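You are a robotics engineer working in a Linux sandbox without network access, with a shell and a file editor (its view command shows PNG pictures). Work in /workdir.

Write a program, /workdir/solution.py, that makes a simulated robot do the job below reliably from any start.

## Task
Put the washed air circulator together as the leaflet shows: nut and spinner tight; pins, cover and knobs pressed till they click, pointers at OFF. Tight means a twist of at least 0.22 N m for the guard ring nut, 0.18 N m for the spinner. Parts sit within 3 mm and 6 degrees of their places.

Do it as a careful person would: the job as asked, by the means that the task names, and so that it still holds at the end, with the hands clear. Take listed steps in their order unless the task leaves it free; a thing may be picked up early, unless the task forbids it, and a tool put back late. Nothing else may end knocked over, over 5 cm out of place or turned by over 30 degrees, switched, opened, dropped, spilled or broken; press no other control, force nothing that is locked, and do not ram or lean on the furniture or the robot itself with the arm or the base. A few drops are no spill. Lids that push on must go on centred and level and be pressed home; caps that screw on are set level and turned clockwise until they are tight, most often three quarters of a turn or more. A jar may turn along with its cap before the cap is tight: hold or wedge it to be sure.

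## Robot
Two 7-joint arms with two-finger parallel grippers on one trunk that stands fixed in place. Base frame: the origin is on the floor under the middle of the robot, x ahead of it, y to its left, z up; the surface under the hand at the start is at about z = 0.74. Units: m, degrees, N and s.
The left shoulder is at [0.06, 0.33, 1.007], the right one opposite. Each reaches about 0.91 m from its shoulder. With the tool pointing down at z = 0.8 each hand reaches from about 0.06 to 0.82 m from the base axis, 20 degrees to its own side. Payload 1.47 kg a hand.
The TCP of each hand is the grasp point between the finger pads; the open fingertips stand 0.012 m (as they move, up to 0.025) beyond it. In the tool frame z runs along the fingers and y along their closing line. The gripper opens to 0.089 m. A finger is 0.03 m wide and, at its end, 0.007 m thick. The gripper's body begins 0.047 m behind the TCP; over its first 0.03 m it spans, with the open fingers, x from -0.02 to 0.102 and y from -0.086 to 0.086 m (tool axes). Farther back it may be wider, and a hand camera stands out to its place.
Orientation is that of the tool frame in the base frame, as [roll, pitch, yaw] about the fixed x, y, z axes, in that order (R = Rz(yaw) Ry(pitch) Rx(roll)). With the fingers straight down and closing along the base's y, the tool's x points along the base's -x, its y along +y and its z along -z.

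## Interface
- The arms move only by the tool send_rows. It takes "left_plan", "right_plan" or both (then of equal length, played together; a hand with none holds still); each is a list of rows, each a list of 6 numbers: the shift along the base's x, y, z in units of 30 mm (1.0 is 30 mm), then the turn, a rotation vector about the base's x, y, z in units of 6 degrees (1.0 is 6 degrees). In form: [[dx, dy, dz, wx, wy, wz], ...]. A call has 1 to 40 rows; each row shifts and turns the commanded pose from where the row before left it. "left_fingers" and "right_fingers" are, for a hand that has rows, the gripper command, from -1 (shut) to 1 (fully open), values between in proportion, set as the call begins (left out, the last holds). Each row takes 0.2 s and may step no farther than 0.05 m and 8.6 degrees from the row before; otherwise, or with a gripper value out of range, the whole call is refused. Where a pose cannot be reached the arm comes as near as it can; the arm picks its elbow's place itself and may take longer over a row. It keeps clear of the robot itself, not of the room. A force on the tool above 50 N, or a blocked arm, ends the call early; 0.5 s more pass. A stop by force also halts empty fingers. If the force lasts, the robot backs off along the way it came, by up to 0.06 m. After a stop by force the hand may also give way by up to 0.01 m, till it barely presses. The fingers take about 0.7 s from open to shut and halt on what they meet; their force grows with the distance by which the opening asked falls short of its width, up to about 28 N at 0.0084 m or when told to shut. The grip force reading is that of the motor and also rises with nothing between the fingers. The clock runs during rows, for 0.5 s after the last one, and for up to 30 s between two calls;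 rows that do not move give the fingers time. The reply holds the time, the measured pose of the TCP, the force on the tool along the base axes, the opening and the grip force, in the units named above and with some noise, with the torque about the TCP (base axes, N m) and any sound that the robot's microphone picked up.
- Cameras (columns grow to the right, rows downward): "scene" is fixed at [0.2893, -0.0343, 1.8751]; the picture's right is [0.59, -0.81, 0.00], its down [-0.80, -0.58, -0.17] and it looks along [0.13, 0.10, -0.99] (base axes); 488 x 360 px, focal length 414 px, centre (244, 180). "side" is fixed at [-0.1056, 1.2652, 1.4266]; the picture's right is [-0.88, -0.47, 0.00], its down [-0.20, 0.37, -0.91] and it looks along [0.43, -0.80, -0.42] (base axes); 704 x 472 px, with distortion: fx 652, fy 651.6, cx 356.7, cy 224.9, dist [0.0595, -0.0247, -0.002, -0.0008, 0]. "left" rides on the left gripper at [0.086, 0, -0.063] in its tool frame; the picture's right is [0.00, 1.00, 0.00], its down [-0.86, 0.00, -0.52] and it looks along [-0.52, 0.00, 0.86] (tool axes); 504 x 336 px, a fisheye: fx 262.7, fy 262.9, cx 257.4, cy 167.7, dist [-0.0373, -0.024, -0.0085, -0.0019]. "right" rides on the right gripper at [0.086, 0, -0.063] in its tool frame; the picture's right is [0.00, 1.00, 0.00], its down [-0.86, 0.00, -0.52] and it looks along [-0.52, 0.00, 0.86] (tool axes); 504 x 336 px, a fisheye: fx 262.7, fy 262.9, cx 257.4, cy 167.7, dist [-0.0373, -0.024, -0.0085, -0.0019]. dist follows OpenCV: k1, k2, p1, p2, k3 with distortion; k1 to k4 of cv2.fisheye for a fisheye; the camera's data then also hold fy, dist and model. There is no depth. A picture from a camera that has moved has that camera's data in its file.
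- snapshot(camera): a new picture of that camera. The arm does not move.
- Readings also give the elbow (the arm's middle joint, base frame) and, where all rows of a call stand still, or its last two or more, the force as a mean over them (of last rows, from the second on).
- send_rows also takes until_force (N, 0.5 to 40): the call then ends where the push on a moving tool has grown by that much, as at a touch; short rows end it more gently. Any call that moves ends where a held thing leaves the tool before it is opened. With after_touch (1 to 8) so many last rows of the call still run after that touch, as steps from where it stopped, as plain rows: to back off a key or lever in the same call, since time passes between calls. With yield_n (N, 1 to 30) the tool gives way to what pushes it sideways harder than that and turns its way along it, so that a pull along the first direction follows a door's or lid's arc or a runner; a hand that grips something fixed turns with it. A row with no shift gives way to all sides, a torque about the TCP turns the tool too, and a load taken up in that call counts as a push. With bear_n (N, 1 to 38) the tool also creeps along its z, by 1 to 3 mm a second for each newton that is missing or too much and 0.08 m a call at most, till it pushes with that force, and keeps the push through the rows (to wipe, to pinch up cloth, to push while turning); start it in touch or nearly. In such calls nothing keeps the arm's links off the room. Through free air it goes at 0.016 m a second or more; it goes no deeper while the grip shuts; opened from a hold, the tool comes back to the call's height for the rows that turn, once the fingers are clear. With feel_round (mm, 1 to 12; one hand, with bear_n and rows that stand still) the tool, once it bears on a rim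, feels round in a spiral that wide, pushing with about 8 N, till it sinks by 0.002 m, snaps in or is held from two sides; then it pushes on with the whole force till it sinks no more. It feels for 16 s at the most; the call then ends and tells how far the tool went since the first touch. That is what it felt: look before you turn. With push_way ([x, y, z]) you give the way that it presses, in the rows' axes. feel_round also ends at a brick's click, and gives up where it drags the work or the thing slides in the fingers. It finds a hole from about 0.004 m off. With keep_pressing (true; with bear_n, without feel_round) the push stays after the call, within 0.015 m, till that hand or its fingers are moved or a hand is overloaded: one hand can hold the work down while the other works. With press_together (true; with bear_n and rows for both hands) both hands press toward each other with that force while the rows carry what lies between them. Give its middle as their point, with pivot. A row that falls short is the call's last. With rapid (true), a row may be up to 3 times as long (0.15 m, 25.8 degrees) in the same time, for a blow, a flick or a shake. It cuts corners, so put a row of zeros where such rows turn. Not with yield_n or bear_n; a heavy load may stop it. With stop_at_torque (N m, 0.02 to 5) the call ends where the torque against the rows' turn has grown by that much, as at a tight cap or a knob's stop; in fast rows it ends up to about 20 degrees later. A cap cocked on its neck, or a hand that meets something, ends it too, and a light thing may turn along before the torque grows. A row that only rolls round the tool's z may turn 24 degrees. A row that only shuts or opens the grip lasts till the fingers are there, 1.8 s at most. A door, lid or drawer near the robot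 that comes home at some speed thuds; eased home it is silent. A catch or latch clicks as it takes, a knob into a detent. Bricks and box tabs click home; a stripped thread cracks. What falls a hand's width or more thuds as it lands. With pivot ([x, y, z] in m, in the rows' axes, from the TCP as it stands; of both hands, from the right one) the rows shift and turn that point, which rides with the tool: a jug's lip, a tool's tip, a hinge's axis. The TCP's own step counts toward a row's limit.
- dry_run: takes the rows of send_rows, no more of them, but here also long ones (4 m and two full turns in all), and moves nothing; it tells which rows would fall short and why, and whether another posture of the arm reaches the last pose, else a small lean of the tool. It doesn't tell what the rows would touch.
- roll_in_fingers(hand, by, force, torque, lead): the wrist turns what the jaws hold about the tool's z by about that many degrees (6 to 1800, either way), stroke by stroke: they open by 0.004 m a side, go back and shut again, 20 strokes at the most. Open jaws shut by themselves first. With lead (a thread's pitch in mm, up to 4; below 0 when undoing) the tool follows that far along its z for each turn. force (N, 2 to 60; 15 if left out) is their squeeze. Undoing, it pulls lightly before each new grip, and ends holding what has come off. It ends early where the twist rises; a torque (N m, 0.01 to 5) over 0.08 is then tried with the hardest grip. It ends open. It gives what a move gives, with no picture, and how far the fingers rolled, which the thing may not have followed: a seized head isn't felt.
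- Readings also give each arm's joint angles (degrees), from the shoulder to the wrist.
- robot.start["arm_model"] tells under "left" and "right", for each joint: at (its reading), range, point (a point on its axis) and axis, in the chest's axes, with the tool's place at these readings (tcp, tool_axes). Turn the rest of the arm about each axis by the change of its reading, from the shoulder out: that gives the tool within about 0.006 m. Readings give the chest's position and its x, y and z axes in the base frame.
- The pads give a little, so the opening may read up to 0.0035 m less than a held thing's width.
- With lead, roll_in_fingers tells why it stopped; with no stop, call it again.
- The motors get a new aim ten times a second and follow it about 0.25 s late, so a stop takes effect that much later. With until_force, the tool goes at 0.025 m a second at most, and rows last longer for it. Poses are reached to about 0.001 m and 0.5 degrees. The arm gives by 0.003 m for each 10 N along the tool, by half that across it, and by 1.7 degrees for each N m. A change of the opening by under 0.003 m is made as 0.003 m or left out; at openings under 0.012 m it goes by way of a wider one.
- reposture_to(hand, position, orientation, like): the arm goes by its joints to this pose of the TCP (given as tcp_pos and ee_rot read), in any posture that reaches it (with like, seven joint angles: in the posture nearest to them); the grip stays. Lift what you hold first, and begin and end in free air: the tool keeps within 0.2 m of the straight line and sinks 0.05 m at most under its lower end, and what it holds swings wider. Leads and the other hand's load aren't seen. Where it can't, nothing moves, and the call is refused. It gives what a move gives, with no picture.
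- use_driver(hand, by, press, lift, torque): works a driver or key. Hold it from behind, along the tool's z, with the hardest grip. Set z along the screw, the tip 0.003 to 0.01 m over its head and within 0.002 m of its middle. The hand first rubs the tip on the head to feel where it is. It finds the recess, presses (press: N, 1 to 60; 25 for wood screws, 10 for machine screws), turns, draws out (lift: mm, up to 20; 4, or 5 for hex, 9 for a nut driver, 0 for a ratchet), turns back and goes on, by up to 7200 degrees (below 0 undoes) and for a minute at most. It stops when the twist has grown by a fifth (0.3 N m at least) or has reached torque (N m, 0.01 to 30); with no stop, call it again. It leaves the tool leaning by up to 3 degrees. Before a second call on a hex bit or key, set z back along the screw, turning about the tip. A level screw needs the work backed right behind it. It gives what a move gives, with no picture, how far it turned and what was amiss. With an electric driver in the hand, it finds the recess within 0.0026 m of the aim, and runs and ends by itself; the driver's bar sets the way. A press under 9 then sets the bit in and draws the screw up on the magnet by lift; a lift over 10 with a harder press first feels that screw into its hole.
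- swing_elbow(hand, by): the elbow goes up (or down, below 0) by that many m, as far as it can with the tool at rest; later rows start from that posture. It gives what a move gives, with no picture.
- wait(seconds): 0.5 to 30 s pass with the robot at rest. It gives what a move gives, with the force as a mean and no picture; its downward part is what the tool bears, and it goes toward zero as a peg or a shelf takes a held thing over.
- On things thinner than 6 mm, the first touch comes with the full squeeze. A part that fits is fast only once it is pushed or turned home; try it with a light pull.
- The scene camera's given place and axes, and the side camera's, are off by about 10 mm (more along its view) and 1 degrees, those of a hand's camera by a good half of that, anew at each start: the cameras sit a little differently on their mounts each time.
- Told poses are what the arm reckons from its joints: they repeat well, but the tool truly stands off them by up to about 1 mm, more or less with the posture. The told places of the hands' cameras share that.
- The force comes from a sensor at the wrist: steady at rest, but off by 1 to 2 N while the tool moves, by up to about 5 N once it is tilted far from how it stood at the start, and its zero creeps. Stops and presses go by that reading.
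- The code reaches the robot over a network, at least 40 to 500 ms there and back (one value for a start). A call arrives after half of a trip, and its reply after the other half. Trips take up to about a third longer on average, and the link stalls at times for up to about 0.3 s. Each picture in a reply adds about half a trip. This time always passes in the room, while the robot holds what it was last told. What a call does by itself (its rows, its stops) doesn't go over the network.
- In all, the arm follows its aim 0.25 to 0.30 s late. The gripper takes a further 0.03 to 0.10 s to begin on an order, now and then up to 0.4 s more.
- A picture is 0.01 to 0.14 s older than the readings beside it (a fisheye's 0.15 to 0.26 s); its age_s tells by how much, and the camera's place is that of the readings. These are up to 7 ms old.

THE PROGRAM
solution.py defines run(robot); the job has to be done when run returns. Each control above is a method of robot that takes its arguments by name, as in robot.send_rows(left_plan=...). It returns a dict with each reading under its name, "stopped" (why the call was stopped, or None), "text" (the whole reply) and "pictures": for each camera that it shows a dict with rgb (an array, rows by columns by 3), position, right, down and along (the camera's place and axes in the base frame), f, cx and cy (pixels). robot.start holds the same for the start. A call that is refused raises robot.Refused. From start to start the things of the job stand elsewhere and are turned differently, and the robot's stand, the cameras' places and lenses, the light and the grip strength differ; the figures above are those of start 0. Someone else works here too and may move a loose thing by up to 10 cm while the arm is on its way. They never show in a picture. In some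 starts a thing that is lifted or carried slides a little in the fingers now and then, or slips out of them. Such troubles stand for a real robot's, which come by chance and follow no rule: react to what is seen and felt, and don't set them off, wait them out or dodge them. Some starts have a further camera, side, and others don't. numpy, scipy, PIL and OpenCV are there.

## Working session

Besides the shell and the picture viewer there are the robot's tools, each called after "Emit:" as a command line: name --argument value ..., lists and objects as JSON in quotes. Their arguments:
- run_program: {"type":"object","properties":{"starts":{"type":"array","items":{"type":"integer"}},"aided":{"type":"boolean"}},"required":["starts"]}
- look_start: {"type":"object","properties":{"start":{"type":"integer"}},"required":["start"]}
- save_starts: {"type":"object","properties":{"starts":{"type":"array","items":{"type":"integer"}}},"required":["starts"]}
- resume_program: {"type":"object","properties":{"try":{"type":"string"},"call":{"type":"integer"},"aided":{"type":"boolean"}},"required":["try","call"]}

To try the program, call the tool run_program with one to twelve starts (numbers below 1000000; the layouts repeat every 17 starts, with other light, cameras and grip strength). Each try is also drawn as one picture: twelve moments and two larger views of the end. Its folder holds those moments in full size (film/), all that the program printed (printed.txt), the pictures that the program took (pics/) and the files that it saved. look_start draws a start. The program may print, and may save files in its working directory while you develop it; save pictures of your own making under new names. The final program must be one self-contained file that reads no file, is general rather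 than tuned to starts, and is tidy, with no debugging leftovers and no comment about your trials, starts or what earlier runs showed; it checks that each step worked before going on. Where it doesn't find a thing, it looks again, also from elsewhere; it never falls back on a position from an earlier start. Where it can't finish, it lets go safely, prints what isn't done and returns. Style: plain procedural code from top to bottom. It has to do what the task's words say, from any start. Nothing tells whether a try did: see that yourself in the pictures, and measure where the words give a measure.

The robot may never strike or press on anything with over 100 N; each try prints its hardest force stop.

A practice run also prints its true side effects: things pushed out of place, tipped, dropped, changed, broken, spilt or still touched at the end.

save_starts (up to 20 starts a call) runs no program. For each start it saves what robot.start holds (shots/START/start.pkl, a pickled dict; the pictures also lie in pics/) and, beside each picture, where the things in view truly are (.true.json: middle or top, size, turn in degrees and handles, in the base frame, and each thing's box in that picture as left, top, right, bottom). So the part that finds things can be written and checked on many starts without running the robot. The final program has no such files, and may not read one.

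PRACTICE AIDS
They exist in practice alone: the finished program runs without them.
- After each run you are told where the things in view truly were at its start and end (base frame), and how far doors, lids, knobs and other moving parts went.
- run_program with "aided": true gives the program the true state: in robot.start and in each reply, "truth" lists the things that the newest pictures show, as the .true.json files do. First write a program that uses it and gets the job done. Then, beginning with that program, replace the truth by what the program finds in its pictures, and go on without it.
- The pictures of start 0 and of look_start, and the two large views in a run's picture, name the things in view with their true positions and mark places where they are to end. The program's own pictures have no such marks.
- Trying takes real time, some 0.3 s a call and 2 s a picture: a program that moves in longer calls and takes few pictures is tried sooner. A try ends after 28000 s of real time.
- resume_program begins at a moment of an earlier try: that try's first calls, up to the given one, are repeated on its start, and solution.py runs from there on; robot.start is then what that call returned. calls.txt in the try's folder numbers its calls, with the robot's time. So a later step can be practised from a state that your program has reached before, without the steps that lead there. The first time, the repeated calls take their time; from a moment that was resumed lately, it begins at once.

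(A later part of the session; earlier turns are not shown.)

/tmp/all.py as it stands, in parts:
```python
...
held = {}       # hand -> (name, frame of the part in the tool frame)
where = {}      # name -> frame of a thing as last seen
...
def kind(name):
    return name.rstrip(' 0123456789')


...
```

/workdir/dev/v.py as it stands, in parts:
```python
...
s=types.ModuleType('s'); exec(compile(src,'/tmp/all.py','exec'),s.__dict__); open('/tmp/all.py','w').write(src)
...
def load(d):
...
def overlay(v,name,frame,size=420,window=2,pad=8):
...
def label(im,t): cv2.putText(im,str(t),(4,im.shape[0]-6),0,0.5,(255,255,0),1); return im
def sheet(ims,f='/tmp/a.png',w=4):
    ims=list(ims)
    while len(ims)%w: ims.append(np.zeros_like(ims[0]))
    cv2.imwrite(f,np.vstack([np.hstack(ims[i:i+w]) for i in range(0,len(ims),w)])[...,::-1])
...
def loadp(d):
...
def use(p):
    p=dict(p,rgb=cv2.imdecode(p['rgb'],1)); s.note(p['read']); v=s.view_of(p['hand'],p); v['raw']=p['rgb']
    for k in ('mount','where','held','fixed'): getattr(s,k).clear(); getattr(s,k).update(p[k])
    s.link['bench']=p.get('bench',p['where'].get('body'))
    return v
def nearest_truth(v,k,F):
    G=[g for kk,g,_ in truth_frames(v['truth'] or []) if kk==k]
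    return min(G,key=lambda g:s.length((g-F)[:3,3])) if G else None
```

Emit:
run_program --starts '[0,2,3,4,5,6,7,8,9,12,14,15]' --aided true

```text
start 0: the program ran to its end; ended at 1227 s after 630 calls; force stops 0; side effects: none; picture: runs/022_start0/film.png
truly, at the start (base frame, m): fan body middle [0.445, 0.14, 0.82], turned -90.0 degrees; rear guard middle [0.477, 0.487, 0.764], turned -90.0 degrees; fan impeller middle [0.369, 0.341, 0.757], turned -90.0 degrees; front guard middle [0.483, -0.203, 0.771], turned -90.0 degrees; guard ring nut middle [0.545, -0.03, 0.751], turned -90.0 degrees; spinner middle [0.463, -0.045, 0.753], turned -95.0 degrees; centre cover middle [0.398, -0.03, 0.753], turned -90.0 degrees; locking pin middle [0.293, -0.158, 0.753], turned 59.0 degrees; locking pin middle [0.322, -0.234, 0.751], turned -13.0 degrees; locking pin middle [0.342, -0.276, 0.751], turned -55.0 degrees; control knob middle [0.346, 0.0, 0.752], turned -90.0 degrees; control knob middle [0.312, -0.109, 0.752], turned -136.0 degrees; guard tray middle [0.44, -0.145, 0.75], turned -90.0 degrees; fan leaflet middle [0.705, -0.01, 0.873], turned -90.0 degrees; blade tray middle [0.44, 0.425, 0.746], turned -90.0 degrees
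truly, at the end (base frame, m): fan body middle [0.443, 0.139, 0.82], turned -91.0 degrees; rear guard middle [0.472, 0.138, 0.86], turned -91.0 degrees; fan impeller middle [0.471, 0.139, 0.877], turned -91.0 degrees; front guard middle [0.459, 0.139, 0.903], turned -91.0 degrees; guard ring nut middle [0.468, 0.139, 0.85], turned -122.0 degrees; spinner middle [0.468, 0.139, 0.899], turned -131.0 degrees; centre cover middle [0.398, -0.03, 0.753], turned -90.0 degrees; locking pin middle [0.293, -0.158, 0.753], turned 59.0 degrees; locking pin middle [0.323, -0.232, 0.751], turned 70.0 degrees; locking pin middle [0.344, -0.274, 0.751], turned 29.0 degrees; control knob middle [0.363, 0.185, 0.775], turned -90.0 degrees; control knob middle [0.363, 0.095, 0.775], turned -91.0 degrees; blade tray middle [0.44, 0.425, 0.746], turned -90.0 degrees; guard tray middle [0.44, -0.145, 0.75], turned -90.0 degrees; fan leaflet middle [0.705, -0.01, 0.873], turned -90.0 degrees
truly, parts that move: socket bar switch turns from -6 (shut) to 6 (open) degrees: -6 at the start, -6 to -6 on the way, -6 at the end
Setback: the right arm was stopped on its way: stopped in row 8 (right hand): the arm was blocked (forearm on something outside); the commanded pose is now the measured one
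Setback: the right arm was stopped on its way: stopped in row 8 (right hand): the arm was blocked; the commanded pose is now the measured one
Setback: the right arm was stopped on its way: stopped in row 7 (right hand): the arm was blocked; the commanded pose is now the measured one
Setback: the right arm was stopped on its way: stopped in row 7 (right hand): the arm was blocked (forearm on something outside); the commanded pose is now the measured one
Setback: the right arm was stopped on its way: stopped in row 7 (right hand): the arm was blocked; the commanded pose is now the measured one
Setback: the right arm was stopped on its way: stopped in row 7 (right hand): the arm was blocked; the commanded pose is now the measured one
Setback: the right arm was stopped on its way: stopped in row 8 (right hand): the arm was blocked; the commanded pose is now the measured one
Not done: pin 1, pin 2, pin 3, cover

start 2: the program ran to its end; ended at 1172 s after 642 calls; force stops 0; side effects: none; picture: runs/022_start2/film.png
truly, at the start (base frame, m): fan body middle [0.595, 0.09, 0.82], turned -90.0 degrees; rear guard middle [0.627, 0.437, 0.764], turned -90.0 degrees; fan impeller middle [0.519, 0.291, 0.757], turned -90.0 degrees; front guard middle [0.633, -0.253, 0.771], turned -90.0 degrees; guard ring nut middle [0.695, -0.08, 0.751], turned -90.0 degrees; spinner middle [0.437, 0.033, 0.749], turned -177.0 degrees; centre cover middle [0.548, -0.08, 0.753], turned -90.0 degrees; locking pin middle [0.456, -0.199, 0.751], turned 177.0 degrees; locking pin middle [0.478, -0.288, 0.751], turned -33.0 degrees; locking pin middle [0.511, -0.32, 0.751], turned -107.0 degrees; control knob middle [0.477, -0.058, 0.752], turned 134.0 degrees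; control knob middle [0.462, -0.149, 0.752], turned 11.0 degrees; guard tray middle [0.59, -0.195, 0.75], turned -90.0 degrees; blade tray middle [0.59, 0.375, 0.746], turned -90.0 degrees
truly, at the end (base frame, m): fan body middle [0.593, 0.089, 0.82], turned -92.0 degrees; rear guard middle [0.621, 0.087, 0.86], turned -92.0 degrees; fan impeller middle [0.617, 0.091, 0.877], turned 9.0 degrees; front guard middle [0.608, 0.088, 0.903], turned -92.0 degrees; guard ring nut middle [0.617, 0.088, 0.85], turned -111.0 degrees; spinner middle [0.617, 0.088, 0.899], turned 151.0 degrees; centre cover middle [0.548, -0.08, 0.753], turned -90.0 degrees; locking pin middle [0.456, -0.197, 0.751], turned 92.0 degrees; locking pin middle [0.479, -0.286, 0.751], turned 51.0 degrees; locking pin middle [0.513, -0.321, 0.751], turned -22.0 degrees; control knob middle [0.511, 0.047, 0.775], turned -90.0 degrees; control knob middle [0.514, 0.137, 0.775], turned -91.0 degrees; guard tray middle [0.59, -0.195, 0.75], turned -90.0 degrees; blade tray middle [0.59, 0.375, 0.746], turned -90.0 degrees
truly, parts that move: socket bar switch turns from -6 (shut) to 6 (open) degrees: -6 at the start, -6 to -6 on the way, -6 at the end
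AttributeError("'float' object has no attribute 'uniform'")

start 3: the program ran to its end; ended at 1185 s after 713 calls; force stops 0; side effects: none; picture: runs/022_start3/film.png
truly, at the start (base frame, m): fan body middle [0.692, 0.145, 0.82], turned -90.0 degrees; rear guard middle [0.727, 0.487, 0.764], turned -90.0 degrees; fan impeller middle [0.619, 0.341, 0.757], turned -90.0 degrees; front guard middle [0.729, -0.198, 0.771], turned -90.0 degrees; guard ring nut middle [0.792, -0.025, 0.751], turned -90.0 degrees; spinner middle [0.707, -0.054, 0.753], turned 100.0 degrees; centre cover middle [0.652, -0.066, 0.753], turned 173.0 degrees; locking pin middle [0.544, -0.159, 0.751], turned 75.0 degrees; locking pin middle [0.566, -0.205, 0.76], turned -90.0 degrees; locking pin middle [0.546, -0.285, 0.751], turned 92.0 degrees; control knob middle [0.611, 0.002, 0.752], turned -59.0 degrees; control knob middle [0.549, -0.106, 0.752], turned -122.0 degrees; guard tray middle [0.686, -0.14, 0.75], turned -90.0 degrees
truly, at the end (base frame, m): fan body middle [0.693, 0.146, 0.82], turned -92.0 degrees; rear guard middle [0.721, 0.144, 0.86], turned -92.0 degrees; fan impeller middle [0.72, 0.144, 0.877], turned -107.0 degrees; front guard middle [0.708, 0.144, 0.903], turned -93.0 degrees; guard ring nut middle [0.717, 0.145, 0.85], turned -92.0 degrees; spinner middle [0.717, 0.145, 0.899], turned 110.0 degrees; centre cover middle [0.653, -0.066, 0.753], turned 173.0 degrees; locking pin middle [0.541, -0.158, 0.751], turned 162.0 degrees; locking pin middle [0.619, 0.148, 0.885], turned -76.0 degrees; locking pin middle [0.548, -0.284, 0.751], turned 6.0 degrees; control knob middle [0.614, 0.193, 0.775], turned -91.0 degrees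; control knob middle [0.611, 0.103, 0.775], turned -92.0 degrees; guard tray middle [0.686, -0.14, 0.75], turned -90.0 degrees; blade tray middle [0.69, 0.425, 0.746], turned -90.0 degrees
Setback: row 1 steps farther than a row can; nothing moved
Setback: row 1 steps farther than a row can; nothing moved
Setback: the fingers did not close on the front guard
AttributeError("'float' object has no attribute 'uniform'")

start 4: the program ran to its end; ended at 1016 s after 604 calls; force stops 0; side effects: none; picture: runs/022_start4/film.png
truly, at the start (base frame, m): fan body middle [0.595, 0.09, 0.82], turned -90.0 degrees; rear guard middle [0.627, 0.437, 0.764], turned -90.0 degrees; fan impeller middle [0.519, 0.291, 0.757], turned -90.0 degrees; front guard middle [0.633, -0.253, 0.771], turned -90.0 degrees; guard ring nut middle [0.695, -0.08, 0.751], turned -90.0 degrees; spinner middle [0.536, -0.113, 0.753], turned -105.0 degrees; centre cover middle [0.54, -0.047, 0.754], turned -122.0 degrees; locking pin middle [0.504, -0.191, 0.751], turned -34.0 degrees; locking pin middle [0.498, -0.245, 0.751], turned -47.0 degrees; locking pin middle [0.526, -0.366, 0.752], turned -103.0 degrees; control knob middle [0.455, -0.05, 0.752], turned 57.0 degrees; control knob middle [0.453, -0.132, 0.752], turned -99.0 degrees; guard tray middle [0.59, -0.195, 0.75], turned -90.0 degrees
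truly, at the end (base frame, m): fan body middle [0.595, 0.09, 0.82], turned -91.0 degrees; rear guard middle [0.625, 0.089, 0.86], turned -91.0 degrees; fan impeller middle [0.619, 0.092, 0.877], turned 15.0 degrees; front guard middle [0.611, 0.089, 0.903], turned -90.0 degrees; guard ring nut middle [0.62, 0.089, 0.85], turned -97.0 degrees; spinner middle [0.62, 0.089, 0.899], turned -112.0 degrees; centre cover middle [0.544, -0.047, 0.754], turned -123.0 degrees; locking pin middle [0.505, -0.189, 0.751], turned -80.0 degrees; locking pin middle [0.5, -0.244, 0.751], turned -45.0 degrees; locking pin middle [0.526, -0.366, 0.752], turned -103.0 degrees; control knob middle [0.516, 0.136, 0.775], turned -91.0 degrees; control knob middle [0.515, 0.046, 0.775], turned -90.0 degrees; guard tray middle [0.592, -0.195, 0.75], turned -90.0 degrees; blade tray middle [0.59, 0.375, 0.746], turned -90.0 degrees; fan leaflet middle [0.855, -0.06, 0.873], turned -90.0 degrees
truly, parts that move: socket bar switch turns from -6 (shut) to 6 (open) degrees: -6 at the start, -6 to -6 on the way, -6 at the end
Setback: the nut is not where it was
AttributeError("'float' object has no attribute 'uniform'")

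start 5: the program ran to its end; ended at 1389 s after 685 calls; force stops 0; side effects: none; picture: runs/022_start5/film.png
truly, at the start (base frame, m): fan body middle [0.645, 0.14, 0.82], turned -90.0 degrees; rear guard middle [0.677, 0.487, 0.764], turned -90.0 degrees; fan impeller middle [0.569, 0.341, 0.757], turned -90.0 degrees; front guard middle [0.683, -0.203, 0.771], turned -90.0 degrees; guard ring nut middle [0.745, -0.03, 0.751], turned -90.0 degrees; spinner middle [0.67, -0.03, 0.753], turned -90.0 degrees; centre cover middle [0.586, -0.007, 0.753], turned -89.0 degrees; locking pin middle [0.558, -0.159, 0.751], turned 116.0 degrees; locking pin middle [0.523, -0.238, 0.751], turned 130.0 degrees; locking pin middle [0.554, -0.293, 0.751], turned 15.0 degrees; control knob middle [0.527, -0.03, 0.752], turned -90.0 degrees; control knob middle [0.548, -0.115, 0.752], turned 25.0 degrees; guard tray middle [0.64, -0.145, 0.75], turned -90.0 degrees
truly, at the end (base frame, m): fan body middle [0.643, 0.14, 0.82], turned -90.0 degrees; rear guard middle [0.672, 0.139, 0.86], turned -90.0 degrees; fan impeller middle [0.671, 0.14, 0.877], turned -91.0 degrees; front guard middle [0.659, 0.139, 0.903], turned -90.0 degrees; guard ring nut middle [0.668, 0.139, 0.85], turned -79.0 degrees; spinner middle [0.668, 0.139, 0.899], turned -36.0 degrees; centre cover middle [0.586, -0.007, 0.753], turned -89.0 degrees; locking pin middle [0.57, 0.14, 0.886], turned 23.0 degrees; locking pin middle [0.524, -0.236, 0.751], turned 46.0 degrees; locking pin middle [0.554, -0.291, 0.751], turned 101.0 degrees; control knob middle [0.564, 0.185, 0.775], turned -91.0 degrees; control knob middle [0.563, 0.095, 0.775], turned -92.0 degrees;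 guard tray middle [0.64, -0.145, 0.75], turned -90.0 degrees; blade tray middle [0.64, 0.425, 0.746], turned -90.0 degrees
truly, parts that move: socket bar switch turns from -6 (shut) to 6 (open) degrees: -6 at the start, -6 to -6 on the way, -6 at the end
AttributeError("'float' object has no attribute 'uniform'")

start 6: the program ran to its end; ended at 1177 s after 569 calls; force stops 0; side effects: none; picture: runs/022_start6/film.png
truly, at the start (base frame, m): fan body middle [0.635, 0.153, 0.82], turned -91.0 degrees; rear guard middle [0.677, 0.487, 0.764], turned -90.0 degrees; fan impeller middle [0.569, 0.341, 0.757], turned -90.0 degrees; front guard middle [0.669, -0.19, 0.771], turned -91.0 degrees; guard ring nut middle [0.733, -0.018, 0.751], turned -91.0 degrees; spinner middle [0.674, -0.005, 0.753], turned -18.0 degrees; centre cover middle [0.59, -0.039, 0.753], turned 37.0 degrees; locking pin middle [0.539, -0.133, 0.751], turned 144.0 degrees; locking pin middle [0.547, -0.202, 0.751], turned 105.0 degrees; locking pin middle [0.531, -0.331, 0.747], turned -6.0 degrees; control knob middle [0.514, 0.0, 0.752], turned -108.0 degrees; control knob middle [0.514, -0.081, 0.752], turned -91.0 degrees; guard tray middle [0.627, -0.132, 0.75], turned -91.0 degrees
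truly, at the end (base frame, m): fan body middle [0.635, 0.154, 0.82], turned -90.0 degrees; rear guard middle [0.664, 0.153, 0.86], turned -91.0 degrees; fan impeller middle [0.663, 0.153, 0.877], turned -90.0 degrees; front guard middle [0.65, 0.154, 0.903], turned -91.0 degrees; guard ring nut middle [0.66, 0.153, 0.85], turned -76.0 degrees; spinner middle [0.66, 0.153, 0.899], turned 24.0 degrees; centre cover middle [0.59, -0.039, 0.753], turned 37.0 degrees; locking pin middle [0.54, -0.131, 0.751], turned 58.0 degrees; locking pin middle [0.549, -0.201, 0.751], turned 20.0 degrees; locking pin middle [0.531, -0.331, 0.747], turned -6.0 degrees; control knob middle [0.555, 0.199, 0.775], turned -91.0 degrees; control knob middle [0.555, 0.109, 0.775], turned -91.0 degrees; guard tray middle [0.627, -0.132, 0.75], turned -91.0 degrees; blade tray middle [0.64, 0.425, 0.746], turned -90.0 degrees
AttributeError("'float' object has no attribute 'uniform'")

start 7: the program ran to its end; ended at 1052 s after 632 calls; force stops 0; side effects: none; picture: runs/022_start7/film.png
truly, at the start (base frame, m): fan body middle [0.588, 0.091, 0.82], turned -90.0 degrees; rear guard middle [0.627, 0.437, 0.764], turned -90.0 degrees; fan impeller middle [0.519, 0.291, 0.757], turned -90.0 degrees; front guard middle [0.624, -0.252, 0.771], turned -90.0 degrees; guard ring nut middle [0.687, -0.079, 0.751], turned -90.0 degrees; spinner middle [0.612, -0.079, 0.753], turned -90.0 degrees; centre cover middle [0.523, -0.098, 0.753], turned -103.0 degrees; locking pin middle [0.442, -0.223, 0.751], turned 81.0 degrees; locking pin middle [0.444, -0.268, 0.751], turned 106.0 degrees; locking pin middle [0.49, -0.294, 0.751], turned 9.0 degrees; control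 knob middle [0.459, -0.061, 0.752], turned -163.0 degrees; control knob middle [0.469, -0.143, 0.752], turned -90.0 degrees; guard tray middle [0.581, -0.193, 0.75], turned -90.0 degrees
truly, at the end (base frame, m): fan body middle [0.586, 0.093, 0.82], turned -93.0 degrees; rear guard middle [0.615, 0.092, 0.86], turned -93.0 degrees; fan impeller middle [0.612, 0.095, 0.877], turned -17.0 degrees; front guard middle [0.603, 0.093, 0.903], turned -94.0 degrees; guard ring nut middle [0.611, 0.092, 0.85], turned -110.0 degrees; spinner middle [0.611, 0.092, 0.899], turned -68.0 degrees; centre cover middle [0.523, -0.098, 0.753], turned -103.0 degrees; locking pin middle [0.442, -0.223, 0.751], turned 4.0 degrees; locking pin middle [0.444, -0.268, 0.751], turned -174.0 degrees; locking pin middle [0.491, -0.296, 0.751], turned -77.0 degrees; control knob middle [0.504, 0.052, 0.775], turned -92.0 degrees; control knob middle [0.509, 0.142, 0.775], turned -92.0 degrees; guard tray middle [0.581, -0.193, 0.75], turned -90.0 degrees; blade tray middle [0.59, 0.375, 0.746], turned -90.0 degrees
truly, parts that move: socket bar switch turns from -6 (shut) to 6 (open) degrees: -6 at the start, -6 to -6 on the way, -6 at the end
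Setback: the fingers met something beside the knob
Setback: row 1 steps farther than a row can; nothing moved
AttributeError("'float' object has no attribute 'uniform'")

start 8: the program ran to its end; ended at 528 s after 363 calls; force stops 0; side effects: none; picture: runs/022_start8/film.png
truly, at the start (base frame, m): fan body middle [0.445, 0.14, 0.82], turned -90.0 degrees; rear guard middle [0.477, 0.487, 0.764], turned -90.0 degrees; fan impeller middle [0.369, 0.341, 0.757], turned -90.0 degrees; front guard middle [0.483, -0.203, 0.771], turned -90.0 degrees; guard ring nut middle [0.545, -0.03, 0.751], turned -90.0 degrees; spinner middle [0.431, -0.058, 0.753], turned 79.0 degrees; centre cover middle [0.378, -0.01, 0.753], turned -91.0 degrees; locking pin middle [0.291, -0.131, 0.754], turned -2.0 degrees; locking pin middle [0.346, -0.206, 0.751], turned -115.0 degrees; locking pin middle [0.326, -0.286, 0.751], turned 6.0 degrees; control knob middle [0.297, 0.056, 0.748], turned 74.0 degrees; control knob middle [0.327, -0.095, 0.752], turned -90.0 degrees; guard tray middle [0.44, -0.145, 0.75], turned -90.0 degrees; fan leaflet middle [0.705, -0.01, 0.873], turned -90.0 degrees; blade tray middle [0.44, 0.425, 0.746], turned -90.0 degrees
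truly, at the end (base frame, m): fan body middle [0.445, 0.14, 0.82], turned -90.0 degrees; rear guard middle [0.482, 0.155, 0.872], turned -71.0 degrees; fan impeller middle [0.369, 0.341, 0.757], turned -90.0 degrees; front guard middle [0.483, -0.203, 0.771], turned -90.0 degrees; guard ring nut middle [0.545, -0.03, 0.751], turned -90.0 degrees; spinner middle [0.431, -0.058, 0.753], turned 79.0 degrees; centre cover middle [0.378, -0.01, 0.753], turned -92.0 degrees; locking pin middle [0.291, -0.131, 0.754], turned -1.0 degrees; locking pin middle [0.344, -0.205, 0.751], turned 159.0 degrees; locking pin middle [0.326, -0.284, 0.751], turned 91.0 degrees; control knob middle [0.365, 0.095, 0.775], turned -90.0 degrees; control knob middle [0.365, 0.185, 0.775], turned -91.0 degrees; blade tray middle [0.44, 0.425, 0.746], turned -90.0 degrees; guard tray middle [0.44, -0.145, 0.75], turned -90.0 degrees; fan leaflet middle [0.705, -0.01, 0.873], turned -90.0 degrees
Setback: the rear guard is not seen on its place
Setback: the rear guard is not seen on its place
Setback: the rear guard is not seen on its place
Setback: the rear guard is not seen on its place
Setback: the rear guard is not seen on its place
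Setback: the rear guard is not seen on its place
Setback: the rear guard is not seen on its place
Not done: rear guard, nut, impeller, spinner, front guard, pin 1, pin 2, pin 3, cover

start 9: the program ran to its end; ended at 1732 s after 1270 calls; force stops 0; side effects: none; picture: runs/022_start9/film.png
truly, at the start (base frame, m): fan body middle [0.695, 0.09, 0.82], turned -90.0 degrees; rear guard middle [0.727, 0.437, 0.764], turned -90.0 degrees; fan impeller middle [0.619, 0.291, 0.757], turned -90.0 degrees; front guard middle [0.733, -0.253, 0.771], turned -90.0 degrees; guard ring nut middle [0.795, -0.08, 0.751], turned -90.0 degrees; spinner middle [0.72, -0.08, 0.753], turned -90.0 degrees; centre cover middle [0.652, -0.116, 0.753], turned -135.0 degrees; locking pin middle [0.57, -0.215, 0.76], turned -90.0 degrees; locking pin middle [0.552, -0.247, 0.751], turned 42.0 degrees; locking pin middle [0.528, -0.361, 0.747], turned -139.0 degrees; control knob middle [0.577, -0.08, 0.752], turned -90.0 degrees; control knob middle [0.577, -0.145, 0.752], turned -90.0 degrees; guard tray middle [0.69, -0.195, 0.75], turned -90.0 degrees
truly, at the end (base frame, m): fan body middle [0.69, 0.076, 0.82], turned -92.0 degrees; rear guard middle [0.72, 0.076, 0.86], turned -93.0 degrees; fan impeller middle [0.718, 0.074, 0.877], turned -105.0 degrees; front guard middle [0.733, -0.253, 0.771], turned -90.0 degrees; guard ring nut middle [0.715, 0.075, 0.85], turned -97.0 degrees; spinner middle [0.715, -0.08, 0.753], turned -90.0 degrees; centre cover middle [0.652, -0.116, 0.753], turned -135.0 degrees; locking pin middle [0.57, -0.215, 0.76], turned -90.0 degrees; locking pin middle [0.554, -0.248, 0.751], turned -42.0 degrees; locking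 pin middle [0.528, -0.361, 0.747], turned -139.0 degrees; control knob middle [0.612, 0.124, 0.775], turned -93.0 degrees; control knob middle [0.609, 0.034, 0.775], turned -94.0 degrees; guard tray middle [0.69, -0.195, 0.75], turned -90.0 degrees; blade tray middle [0.69, 0.375, 0.746], turned -90.0 degrees
Setback: the spinner did not go into its place
Setback: the spinner did not go into its place
Setback: the spinner did not go into its place
Setback: the spinner did not go into its place
Setback: the spinner did not go into its place
Setback: the spinner did not go into its place
Setback: the spinner did not go into its place
Not done: spinner, front guard, pin 1, pin 2, pin 3, cover

start 12: the program ran to its end; ended at 1063 s after 647 calls; force stops 0; side effects: none; picture: runs/022_start12/film.png
truly, at the start (base frame, m): fan body middle [0.645, 0.09, 0.82], turned -90.0 degrees; rear guard middle [0.677, 0.437, 0.764], turned -90.0 degrees; fan impeller middle [0.569, 0.291, 0.757], turned -90.0 degrees; front guard middle [0.683, -0.253, 0.771], turned -90.0 degrees; guard ring nut middle [0.745, -0.08, 0.751], turned -90.0 degrees; spinner middle [0.67, -0.08, 0.753], turned -90.0 degrees; centre cover middle [0.598, -0.08, 0.753], turned -90.0 degrees; locking pin middle [0.52, -0.215, 0.76], turned -90.0 degrees; locking pin middle [0.5, -0.255, 0.751], turned 77.0 degrees; locking pin middle [0.516, -0.374, 0.747], turned 165.0 degrees; control knob middle [0.527, -0.08, 0.752], turned -90.0 degrees; control knob middle [0.527, -0.145, 0.752], turned -90.0 degrees; guard tray middle [0.64, -0.195, 0.75], turned -90.0 degrees; blade tray middle [0.64, 0.375, 0.746], turned -90.0 degrees
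truly, at the end (base frame, m): fan body middle [0.645, 0.091, 0.82], turned -90.0 degrees; rear guard middle [0.673, 0.092, 0.86], turned -88.0 degrees; fan impeller middle [0.673, 0.09, 0.877], turned -105.0 degrees; front guard middle [0.66, 0.092, 0.903], turned -88.0 degrees; guard ring nut middle [0.67, 0.091, 0.85], turned -90.0 degrees; spinner middle [0.67, 0.091, 0.899], turned -94.0 degrees; centre cover middle [0.598, -0.08, 0.753], turned -90.0 degrees; locking pin middle [0.571, 0.088, 0.886], turned -43.0 degrees; locking pin middle [0.502, -0.256, 0.751], turned -9.0 degrees; locking pin middle [0.516, -0.374, 0.747], turned 165.0 degrees; control knob middle [0.565, 0.045, 0.775], turned -90.0 degrees; control knob middle [0.565, 0.135, 0.775], turned -92.0 degrees; guard tray middle [0.64, -0.195, 0.75], turned -90.0 degrees; blade tray middle [0.64, 0.375, 0.746], turned -90.0 degrees
truly, parts that move: socket bar switch turns from -6 (shut) to 6 (open) degrees: -6 at the start, -6 to -6 on the way, -6 at the end
Setback: row 1 steps farther than a row can; nothing moved
AttributeError("'float' object has no attribute 'uniform'")

start 14: the program ran to its end; ended at 1243 s after 659 calls; force stops 0; side effects: none; picture: runs/022_start14/film.png
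truly, at the start (base frame, m): fan body middle [0.695, 0.09, 0.82], turned -90.0 degrees; rear guard middle [0.727, 0.437, 0.764], turned -90.0 degrees; fan impeller middle [0.619, 0.291, 0.757], turned -90.0 degrees; front guard middle [0.733, -0.253, 0.771], turned -90.0 degrees; guard ring nut middle [0.795, -0.08, 0.751], turned -90.0 degrees; spinner middle [0.736, -0.092, 0.753], turned -4.0 degrees; centre cover middle [0.645, -0.057, 0.753], turned 52.0 degrees; locking pin middle [0.608, -0.222, 0.751], turned -41.0 degrees; locking pin middle [0.604, -0.259, 0.751], turned -62.0 degrees; locking pin middle [0.585, -0.293, 0.751], turned 112.0 degrees; control knob middle [0.549, -0.008, 0.748], turned -15.0 degrees; control knob middle [0.601, -0.163, 0.752], turned 35.0 degrees; guard tray middle [0.69, -0.195, 0.75], turned -90.0 degrees
truly, at the end (base frame, m): fan body middle [0.694, 0.09, 0.82], turned -91.0 degrees; rear guard middle [0.723, 0.088, 0.86], turned -92.0 degrees; fan impeller middle [0.722, 0.088, 0.877], turned -107.0 degrees; front guard middle [0.71, 0.089, 0.903], turned -92.0 degrees; guard ring nut middle [0.719, 0.089, 0.85], turned -80.0 degrees; spinner middle [0.719, 0.089, 0.899], turned -9.0 degrees; centre cover middle [0.645, -0.057, 0.753], turned 52.0 degrees; locking pin middle [0.61, -0.221, 0.751], turned 44.0 degrees; locking pin middle [0.606, -0.258, 0.751], turned 24.0 degrees; locking pin middle [0.587, -0.292, 0.751], turned 26.0 degrees; control knob middle [0.615, 0.136, 0.775], turned -92.0 degrees; control knob middle [0.613, 0.046, 0.775], turned -89.0 degrees; guard tray middle [0.69, -0.195, 0.75], turned -90.0 degrees; blade tray middle [0.69, 0.375, 0.746], turned -90.0 degrees; fan leaflet middle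 [0.979, -0.056, 0.873], turned -88.0 degrees
Setback: the nut is not where it was
AttributeError("'float' object has no attribute 'uniform'")

start 15: the program ran to its end; ended at 1099 s after 629 calls; force stops 0; side effects: none; picture: runs/022_start15/film.png
truly, at the start (base frame, m): fan body middle [0.645, 0.09, 0.82], turned -90.0 degrees; rear guard middle [0.677, 0.437, 0.764], turned -90.0 degrees; fan impeller middle [0.569, 0.291, 0.757], turned -90.0 degrees; front guard middle [0.683, -0.253, 0.771], turned -90.0 degrees; guard ring nut middle [0.745, -0.08, 0.751], turned -90.0 degrees; spinner middle [0.682, -0.103, 0.753], turned -122.0 degrees; centre cover middle [0.598, -0.08, 0.753], turned -90.0 degrees; locking pin middle [0.52, -0.215, 0.76], turned -90.0 degrees; locking pin middle [0.491, -0.266, 0.754], turned -3.0 degrees; locking pin middle [0.501, -0.31, 0.751], turned 76.0 degrees; control knob middle [0.546, -0.086, 0.752], turned 6.0 degrees; control knob middle [0.55, -0.144, 0.752], turned 149.0 degrees; guard tray middle [0.64, -0.195, 0.75], turned -90.0 degrees; blade tray middle [0.64, 0.375, 0.746], turned -90.0 degrees
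truly, at the end (base frame, m): fan body middle [0.645, 0.09, 0.82], turned -90.0 degrees; rear guard middle [0.674, 0.091, 0.86], turned -90.0 degrees; fan impeller middle [0.673, 0.09, 0.877], turned -104.0 degrees; front guard middle [0.661, 0.091, 0.903], turned -90.0 degrees; guard ring nut middle [0.67, 0.09, 0.85], turned -94.0 degrees; spinner middle [0.67, 0.09, 0.899], turned -111.0 degrees; centre cover middle [0.598, -0.08, 0.753], turned -90.0 degrees; locking pin middle [0.572, 0.09, 0.885], turned -61.0 degrees; locking pin middle [0.491, -0.266, 0.754], turned -12.0 degrees; locking pin middle [0.498, -0.309, 0.751], turned 161.0 degrees; control knob middle [0.565, 0.045, 0.775], turned -89.0 degrees; control knob middle [0.565, 0.135, 0.775], turned -94.0 degrees; guard tray middle [0.64, -0.195, 0.75], turned -90.0 degrees; blade tray middle [0.64, 0.375, 0.746], turned -90.0 degrees
truly, parts that move: socket bar switch turns from -6 (shut) to 6 (open) degrees: -6 at the start, -6 to -6 on the way, -6 at the end
AttributeError("'float' object has no attribute 'uniform'")
```

```bash
cd /workdir; sed -n 52,70p src/j_pins.py; for s in 3 7 12; do grep -B7 -m2 "Refused\|steps farther" runs/022_start$s/log.txt | cut -c1-200 | tail -18; echo; done
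```

```text
    ring = toward(np.arange(0, 360, 30.0))
    skin = apply(where[name], np.vstack([(0.007 if z > 0.012 else 0.00275) * ring + z * UP for z in np.arange(0.00025, 0.027, 0.00325)]))
    head, way = apply(where[name], HEAD), heading(where[name][:3, 2])
    options = []
    for _ in range(1200):
        turn = DICE.choice([DICE.uniform(0, 360), 90 * DICE.integers(4)])
        lean, deep = DICE.choice([0, DICE.uniform(0, 45)]), DICE.choice([0.0055, 0.003, -0.0015], p=[0.5, 0.3, 0.2])
        frame = tips_at(head - deep * UP, way + turn, lean, 0.02.uniform(-0.018, 0.014 - lean / 2000))
        points, middle, tip = apply(inverse(frame), skin), apply(inverse(frame), head + max(0.002 - deep, 0) * UP), fingertip(0.02)
        cover = min(0.015 - abs(middle[0]), tip - middle[2])
        if cover > 0.0012:
            across = points[(abs(points[:, 0]) < 0.0165) & (points[:, 2] < tip + 0.003), 1]
            width = max(np.ptp(across), 0.014)
            frame = frame @ upright(y=(across.max() + across.min()) / 2, z=tip - fingertip(width))
            weakness = 0.4 * abs(np.sin(np.radians(2 * turn))) + 0.1 * abs(np.sin(np.radians(turn))) + 0.3 * (deep < 0) - 60 * min(cover, 0.005)
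            options.append((weakness + lean / 200 + burden(crowding(frame, width, width + 0.004, [name], 0.003)), frame, width, deep))
    frames = np.array([option[1] for option in options])
    return options[np.argmin(0.5 * burden(strain(hand, frames)) + [option[0] for option in options])][1:]

 769.3 #461    . send l 1 {'left_fingers': -1.0} (0.7175 0.1442 0.9196 s116 l0) F [0.68, 0.72, -0.06] Tz 0.0 o 0.0293 q3 -1 q7 132  
 775.6 #462    . send l 24 {'stop_at_torque': 0.12} (0.7174 0.1439 0.9188 s-148 l0) F [3.4, -0.5, -1.8] Tz -0.02 o 0.0293 q3 39 q7 -120  
 777.9 #463    . send l 1 {'left_fingers': -0.05405405405405406} (0.7175 0.1441 0.9176 s-148 l0) F [-0.61, 0.62, -0.19] Tz 0.01 o 0.0423 q3 39 q7 -120  
 783.2 #464    . send l 23  (0.7170 0.1443 0.9219 s116 l0) F [-0.4, 0.5, 0.1] Tz 0.0 o 0.0423 q3 -3 q7 131  
 784.4 #465    . send l 1 {'left_fingers': -1.0} (0.7171 0.1443 0.9218 s116 l0) F [-0.05, 0.35, -0.01] Tz 0.01 o 0.0296 q3 -3 q7 131  
 790.0 #466    . send l 24 {'stop_at_torque': 0.12} (0.7167 0.1437 0.9210 s-148 l0) F [-2.1, 1.1, 0.0] Tz -0.02 o 0.0293 q3 38 q7 -120  
 791.1 #467    . send l 1 {'left_fingers': -0.05405405405405406} (0.7168 0.1443 0.9218 s-148 l0) F [-0.85, 0.69, -0.69] Tz 0.01 o 0.0415 q3 38 q7 -120  
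 791.1 #468    ! tighten Refused('row 1 steps farther than a row can; nothing moved')
 791.1 #468   ! fit_spinner Refused('row 1 steps farther than a row can; nothing moved')

 612.1 #371    . send l 1 {'left_fingers': -1.0} (0.6128 0.0915 0.8709 s108 l0) F [1.16, 0.47, -0.76] Tz 0.0 o 0.0483 q3 -2 q7 131  
 616.7 #372    . send l 40 {'stop_at_torque': 0.12} (0.6124 0.0916 0.8707 s64 l0) F [-1.3, 1.2, -0.9] Tz -0.14 o 0.0483 q3 5 q7 90 stopped in row 21 (left hand): the torque grew by the amount asked; t
 617.8 #373    . send l 2  (0.6120 0.0918 0.8707 s64 l0) F [-2.1, 1.6, -0.4] Tz 0.03 o 0.0483 q3 5 q7 89  
 619.0 #374    . send l 2  (0.6122 0.0922 0.8704 s63 l0) F [-1.9, 3.9, 2.7] Tz 0.12 o 0.0483 q3 5 q7 88  
 620.0 #375    . send l 2  (0.6123 0.0925 0.8700 s61 l0) F [-0.2, 3.2, -1.1] Tz 0.08 o 0.0483 q3 5 q7 87  
 621.0 #376    . send l 2  (0.6123 0.0922 0.8700 s60 l0) F [-0.7, 3.0, -1.0] Tz 0.08 o 0.0483 q3 6 q7 86  
 622.5 #377    . send l 1 {'left_fingers': 0.39639639639639634} (0.6120 0.0922 0.8700 s60 l0) F [0.43, 0.71, -0.87] Tz 0.0 o 0.0614 q3 6 q7 86  
 622.5 #378    ! tighten Refused('row 1 steps farther than a row can; nothing moved')
 622.5 #378   ! fit_nut Refused('row 1 steps farther than a row can; nothing moved')

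 428.5 #297    . send l 2  (0.6704 0.0908 0.8807 s111 l-0) F [0.2, -0.1, -0.1] Tz 0.01 o 0.0616 q3 -2 q7 132  
 429.5 #298    . send l 2  (0.6706 0.0905 0.8765 s111 l-0) F [0.3, -0.2, 0.0] Tz 0.02 o 0.0616 q3 -2 q7 132  
 430.5 #299    . send l 2  (0.6700 0.0907 0.8727 s111 l-0) F [0.1, -0.1, -0.2] Tz 0.01 o 0.0616 q3 -2 q7 132  
 431.6 #300    . send l 2  (0.6700 0.0905 0.8716 s111 l-0) F [0.3, 0.0, 0.3] Tz 0.01 o 0.0616 q3 -2 q7 132  
 433.3 #301    . send l 1 {'left_fingers': -1.0} (0.6700 0.0904 0.8720 s111 l-0) F [0.38, -0.15, 0.25] Tz 0.0 o 0.0493 q3 -2 q7 132  
 440.3 #302    . send l 24 {'stop_at_torque': 0.12} (0.6699 0.0901 0.8709 s-153 l0) F [0.3, -1.0, -2.4] Tz -0.02 o 0.0493 q3 44 q7 -115  
 441.4 #303    . send l 1 {'left_fingers': 0.39639639639639634} (0.6702 0.0900 0.8760 s-153 l-0) F [0.24, -0.17, -2.85] Tz 0.0 o 0.0624 q3 44 q7 -115  
 441.4 #304    ! tighten Refused('row 1 steps farther than a row can; nothing moved')
 441.4 #304   ! fit_nut Refused('row 1 steps farther than a row can; nothing moved')
```

```bash
cd /workdir && sed -n '/> fit_rear_guard/,/! fit_rear/p' runs/022_start8/log.txt | head -90 | cut -c1-185 | tail -62
```

```text
 382.1 #268      . send l 2  (0.4068 0.5406 0.8075 s52 l0) F [-0.2, -0.2, 0.0] Tz 0.0 o 0.0216 q3 -1 q7 20  
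 383.2 #269      . send l 2  (0.4063 0.5416 0.8033 s52 l-0) F [-0.6, -0.1, -0.4] Tz 0.0 o 0.0216 q3 -1 q7 20  
 384.2 #270      . send l 2  (0.4067 0.5404 0.8011 s52 l0) F [-0.4, -0.2, -0.3] Tz 0.01 o 0.0216 q3 -1 q7 20  
 385.2 #271      . send l 1 {'left_fingers': -1.0} (0.4067 0.5405 0.8011 s52 l0) F [-0.36, -0.12, -0.2] Tz 0.0 o 0.0071 q3 -1 q7 20  
 385.2 #271     > regard left
 385.2 #272      fit rear guard moved [ 0.7  0.1 -1.3] share 0.45 err [ 1.   0.7 -0.8] true [0.478, 0.488, 0.764] yaw -89.0/-84 tilt 0/1
 385.2 #272       in hand [ 0.7 85.7 59. ] err [ 1.   0.7 -0.8] true [0.478, 0.488, 0.764] yaw -89.0/-84 tilt 0/1
 387.3 #273     . send l 6  (0.4069 0.5406 0.8319 s52 l-0) F [-0.5, -0.1, -1.1] Tz 0.0 o 0.0071 q3 -1 q7 20  
 387.3 #273    > insert left 0.018 0.002
 393.9 #274     . send l 28  (0.4081 0.1974 0.9297 s46 l1) F [-0.5, -0.2, -0.6] Tz 0.0 o 0.0071 q3 30 q7 58  
 393.9 #274     > regard left
 393.9 #275      fit rear guard moved [0.1 0.8 0.4] share 0.50 err [ 1.3  0.8 -0.2] true [0.474, 0.139, 0.892] yaw -95.0/-87 tilt 1/0
 393.9 #275      fit rear guard moved [0.1 0.8 4.6] share 0.49 err [ 1.2  0.9 -0. ] true [0.474, 0.139, 0.892] yaw -95.0/-87 tilt 1/1
 393.9 #275      fit rear guard moved [0.2 0.9 8.3] share 0.52 err [ 1.4  1.  -0.4] true [0.474, 0.139, 0.892] yaw -95.0/-87 tilt 1/0
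 393.9 #275       in hand [ 1.5 85.3 58.8] err [ 1.4  1.  -0.4] true [0.474, 0.139, 0.892] yaw -95.0/-87 tilt 1/0
 395.6 #276     . send l 3 {'until_force': 6} (0.4093 0.1991 0.9211 s44 l1) F [-0.41, -0.33, -0.71] Tz 0.0 o 0.0071 q3 30 q7 56  
 396.6 #277     . send l 2  (0.4094 0.1991 0.9188 s44 l1) F [-0.5, -0.2, -0.5] Tz 0.01 o 0.0071 q3 30 q7 57  
 397.6 #278     . send l 2  (0.4092 0.1991 0.9174 s44 l1) F [-0.1, -0.4, -0.8] Tz 0.01 o 0.0071 q3 30 q7 57  
 398.7 #279     . send l 2  (0.4094 0.1991 0.9151 s44 l1) F [-0.2, -0.1, -0.9] Tz 0.01 o 0.0071 q3 30 q7 57  
 399.7 #280     . send l 2  (0.4093 0.1995 0.9128 s44 l1) F [0.2, 0.0, -1.2] Tz 0.05 o 0.0071 q3 30 q7 57  
 400.7 #281     . send l 2  (0.4094 0.1993 0.9113 s44 l1) F [-0.3, -0.1, -0.7] Tz 0.03 o 0.0071 q3 30 q7 57  
 401.8 #282     . send l 2  (0.4098 0.1991 0.9092 s44 l1) F [-0.2, -0.3, -0.7] Tz 0.02 o 0.0071 q3 30 q7 57  
 402.8 #283     . send l 2  (0.4099 0.1993 0.9066 s44 l1) F [-0.3, 0.0, -0.7] Tz 0.01 o 0.0071 q3 30 q7 57  
 403.8 #284     . send l 2  (0.4093 0.1991 0.9056 s44 l1) F [0.5, 0.4, -1.0] Tz 0.09 o 0.0071 q3 30 q7 57  
 404.9 #285     . send l 2  (0.4095 0.1994 0.9045 s44 l1) F [-0.4, 1.7, 2.2] Tz 0.08 o 0.0071 q3 30 q7 57  
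 405.9 #286     . send l 2  (0.4092 0.1997 0.9033 s44 l1) F [-1.0, 2.0, 2.8] Tz 0.08 o 0.0071 q3 30 q7 57  
 405.9 #286     > regard left
 405.9 #287      fit rear guard moved [ 0.3 -0.7  3.1] share 0.56 err [1.4 0.2 0.5] true [0.473, 0.139, 0.868] yaw -97.0/-89 tilt 1/1
 405.9 #287      fit rear guard moved [ 0.3 -0.6  7.2] share 0.57 err [1.5 0.3 0.7] true [0.473, 0.139, 0.868] yaw -97.0/-88 tilt 1/1
 405.9 #287      fit rear guard moved [ 0.2 -0.7 11.2] share 0.55 err [1.4 0.2 0.6] true [0.473, 0.139, 0.868] yaw -97.0/-89 tilt 1/1
 405.9 #287       in hand [ 1.4 86.  55.5] err [1.5 0.3 0.7] true [0.473, 0.139, 0.868] yaw -97.0/-88 tilt 1/1
 407.7 #288     . send l 4  (0.4121 0.2014 0.9046 s43 l0) F [-0.6, -0.1, -1.2] Tz 0.0 o 0.0071 q3 30 q7 56  
 408.8 #289     . send l 2  (0.4122 0.2017 0.9031 s43 l0) F [-1.2, 1.8, 2.7] Tz 0.05 o 0.0071 q3 30 q7 56  
 409.8 #290     . send l 2  (0.4121 0.2022 0.9022 s43 l-0) F [-2.2, 1.5, 2.9] Tz 0.01 o 0.0071 q3 30 q7 55  
 411.2 #291     . send l 4  (0.4111 0.2017 0.9033 s43 l0) F [-0.2, -0.2, -0.9] Tz 0.0 o 0.0071 q3 30 q7 56  
 412.2 #292     . send l 2  (0.4108 0.2020 0.9018 s43 l0) F [0.6, -0.1, 1.9] Tz 0.06 o 0.0071 q3 30 q7 55  
 413.3 #293     . send l 2  (0.4105 0.2026 0.9005 s43 l-0) F [-0.9, 1.1, 2.9] Tz 0.05 o 0.0071 q3 30 q7 55  
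 414.7 #294     . send l 4  (0.4101 0.2018 0.9020 s43 l0) F [1.6, 0.7, -0.9] Tz 0.16 o 0.0071 q3 30 q7 56  
 415.7 #295     . send l 2  (0.4107 0.2025 0.9013 s43 l-0) F [-0.9, 1.7, 3.2] Tz 0.07 o 0.0071 q3 30 q7 55  
 417.2 #296     . send l 4  (0.4103 0.2010 0.9028 s43 l0) F [0.8, 2.7, -0.3] Tz 0.22 o 0.0071 q3 30 q7 56  
 418.2 #297     . send l 2  (0.4106 0.2015 0.9022 s43 l0) F [-0.6, 2.6, 2.7] Tz 0.14 o 0.0071 q3 30 q7 56  
 419.2 #298     . send l 2  (0.4108 0.2020 0.9017 s43 l0) F [0.1, 0.6, 2.5] Tz 0.09 o 0.0071 q3 30 q7 55  
 420.3 #299     . send l 2  (0.4109 0.2026 0.9004 s43 l-0) F [-1.6, 2.8, 3.6] Tz 0.09 o 0.0071 q3 30 q7 56  
 421.7 #300     . send l 4  (0.4107 0.2008 0.9022 s43 l0) F [0.3, 3.7, 0.8] Tz 0.25 o 0.0071 q3 30 q7 57  
 422.7 #301     . send l 2  (0.4110 0.2017 0.9016 s43 l0) F [-1.1, 2.7, 2.8] Tz 0.17 o 0.0071 q3 30 q7 56  
 424.2 #302     . send l 4  (0.4116 0.2008 0.9032 s43 l0) F [-0.5, 2.2, -0.6] Tz 0.15 o 0.0071 q3 30 q7 56  
 425.2 #303     . send l 2  (0.4118 0.2013 0.9028 s43 l0) F [-1.6, 2.7, 2.6] Tz 0.11 o 0.0071 q3 30 q7 56  
 426.2 #304     . send l 2  (0.4119 0.2022 0.9015 s43 l-0) F [-1.6, 1.6, 2.6] Tz 0.07 o 0.0071 q3 30 q7 55  
 427.2 #305     . send l 2  (0.4116 0.2025 0.9008 s43 l0) F [-0.7, 1.8, 2.7] Tz 0.08 o 0.0071 q3 30 q7 55  
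 428.3 #306     . send l 2  (0.4115 0.2032 0.8999 s43 l0) F [-1.6, 1.4, 3.3] Tz 0.04 o 0.0071 q3 30 q7 55  
 429.7 #307     . send l 4  (0.4118 0.2028 0.9011 s43 l0) F [-0.7, -0.3, -0.4] Tz 0.0 o 0.0071 q3 30 q7 56  
 430.8 #308     . send l 2  (0.4122 0.2032 0.9000 s43 l0) F [-0.7, 1.6, 2.5] Tz 0.03 o 0.0071 q3 30 q7 55  
 431.8 #309     . send l 2  (0.4122 0.2037 0.8992 s43 l-0) F [-2.2, 1.1, 3.4] Tz 0.0 o 0.0071 q3 30 q7 55  
 433.2 #310     . send l 4  (0.4109 0.2032 0.9012 s43 l0) F [1.4, 0.2, -0.9] Tz 0.14 o 0.0071 q3 30 q7 56  
 434.3 #311     . send l 2  (0.4111 0.2035 0.9001 s43 l-0) F [-0.5, 1.4, 2.6] Tz 0.04 o 0.0071 q3 30 q7 55  
 435.3 #312     . send l 2  (0.4115 0.2036 0.8988 s43 l-0) F [-1.3, 1.8, 2.7] Tz 0.02 o 0.0071 q3 30 q7 55  
 436.3 #313     . send l 2  (0.4116 0.2040 0.8981 s43 l-0) F [-0.1, -0.2, 2.2] Tz 0.01 o 0.0076 q3 29 q7 55  
 437.4 #314     . send l 2  (0.4117 0.2044 0.8970 s43 l0) F [-1.8, 2.1, 4.2] Tz 0.02 o 0.0076 q3 29 q7 55  
 437.4 #314    > let_go left
 438.4 #315     . send l 2  (0.4115 0.2041 0.8978 s43 l0) F [-0.4, 0.2, 0.5] Tz 0.01 o 0.0076 q3 30 q7 55  
 439.4 #316     . send l 1 {'left_fingers': -0.6486486486486487} (0.4115 0.2040 0.8977 s43 l0) F [-0.29, -0.33, -0.4] Tz -0.01 o 0.0155 q3 30 q7 55  
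 441.3 #317     . send l 6  (0.4111 0.2043 0.9282 s43 l0) F [-0.5, -0.3, -0.4] Tz 0.01 o 0.0155 q3 28 q7 54  
```

```bash
cd /workdir/dev && sed -n '/> fit_rear_guard/,/! fit_rear/p' ../runs/022_start8/log.txt | grep -v " \. " | head -12 | cut -c1-170; cat > t25.py <<'E'
# python t25.py RUN:START name call...   overlays of the model (held or where) on pictures
from v import *
P=loadp(sys.argv[1]); name=sys.argv[2]; ims=[]
for c in sys.argv[3:]:
    v=use(P[int(c)]); h=v['hand']; F=s.load(h) if h in s.held and s.held[h][0]==name else s.where[name]
    G=nearest_truth(v,s.kind(name),F)
    ims.append(label(overlay(v,name,F,size=560),'%s est'%c))
sheet(ims,w=min(3,len(ims)))
E
python - <<'E'
from v import *
print([c for c in sorted(loadp('22:8')) if 240<c<330])
E
```

```text
 351.2 #247  > fit_rear_guard rear guard
 351.2 #247   > find rear guard
 351.2 #247    > survey left 0
 357.5 #252     fit tray moved [ 0. -0.  0.] share 0.93 err [ 1.9 -0.3  4. ] true [0.44, 0.425, 0.746] yaw -90.0/-90 tilt 0/0
 357.5 #252      seen rear guard(7,347) front guard(22,-343) impeller(-100,201) cover(-91,-150) spinner(-39,-198) nut(75,-170) pin 1(-158,-426) pin 2(-195,-271) pin 3(-12
 357.5 #252   > install rear guard 0.018
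 357.5 #252    choose rear guard cost 0.00 left (0.4086 0.5432 0.8010 s50 l0) (0.4076 0.2010 0.8970 s45 l0)
 357.5 #252    > locate left
 368.5 #258     fit body moved [ 1.4 -1.  -0.7] share 0.77 err [ 0.1 -0.8 -0.2] true [0.445, 0.14, 0.82] yaw -90.0/-89 tilt 0/0
 368.5 #258    > pick left rear guard
 375.8 #263     fit rear guard moved [0.1 0.3 0. ] share 0.60 err [1.4 1.2 0.5] true [0.477, 0.487, 0.764] yaw -90.0/-83 tilt 0/0
 375.8 #263     > grasp left rear guard 0.0075
[252, 255, 258, 263, 272, 275, 287, 322, 325, 328]
```

```bash
cd /workdir/dev && python t25.py 22:8 'rear guard' 252 263 275
```

```text
(no output)
```

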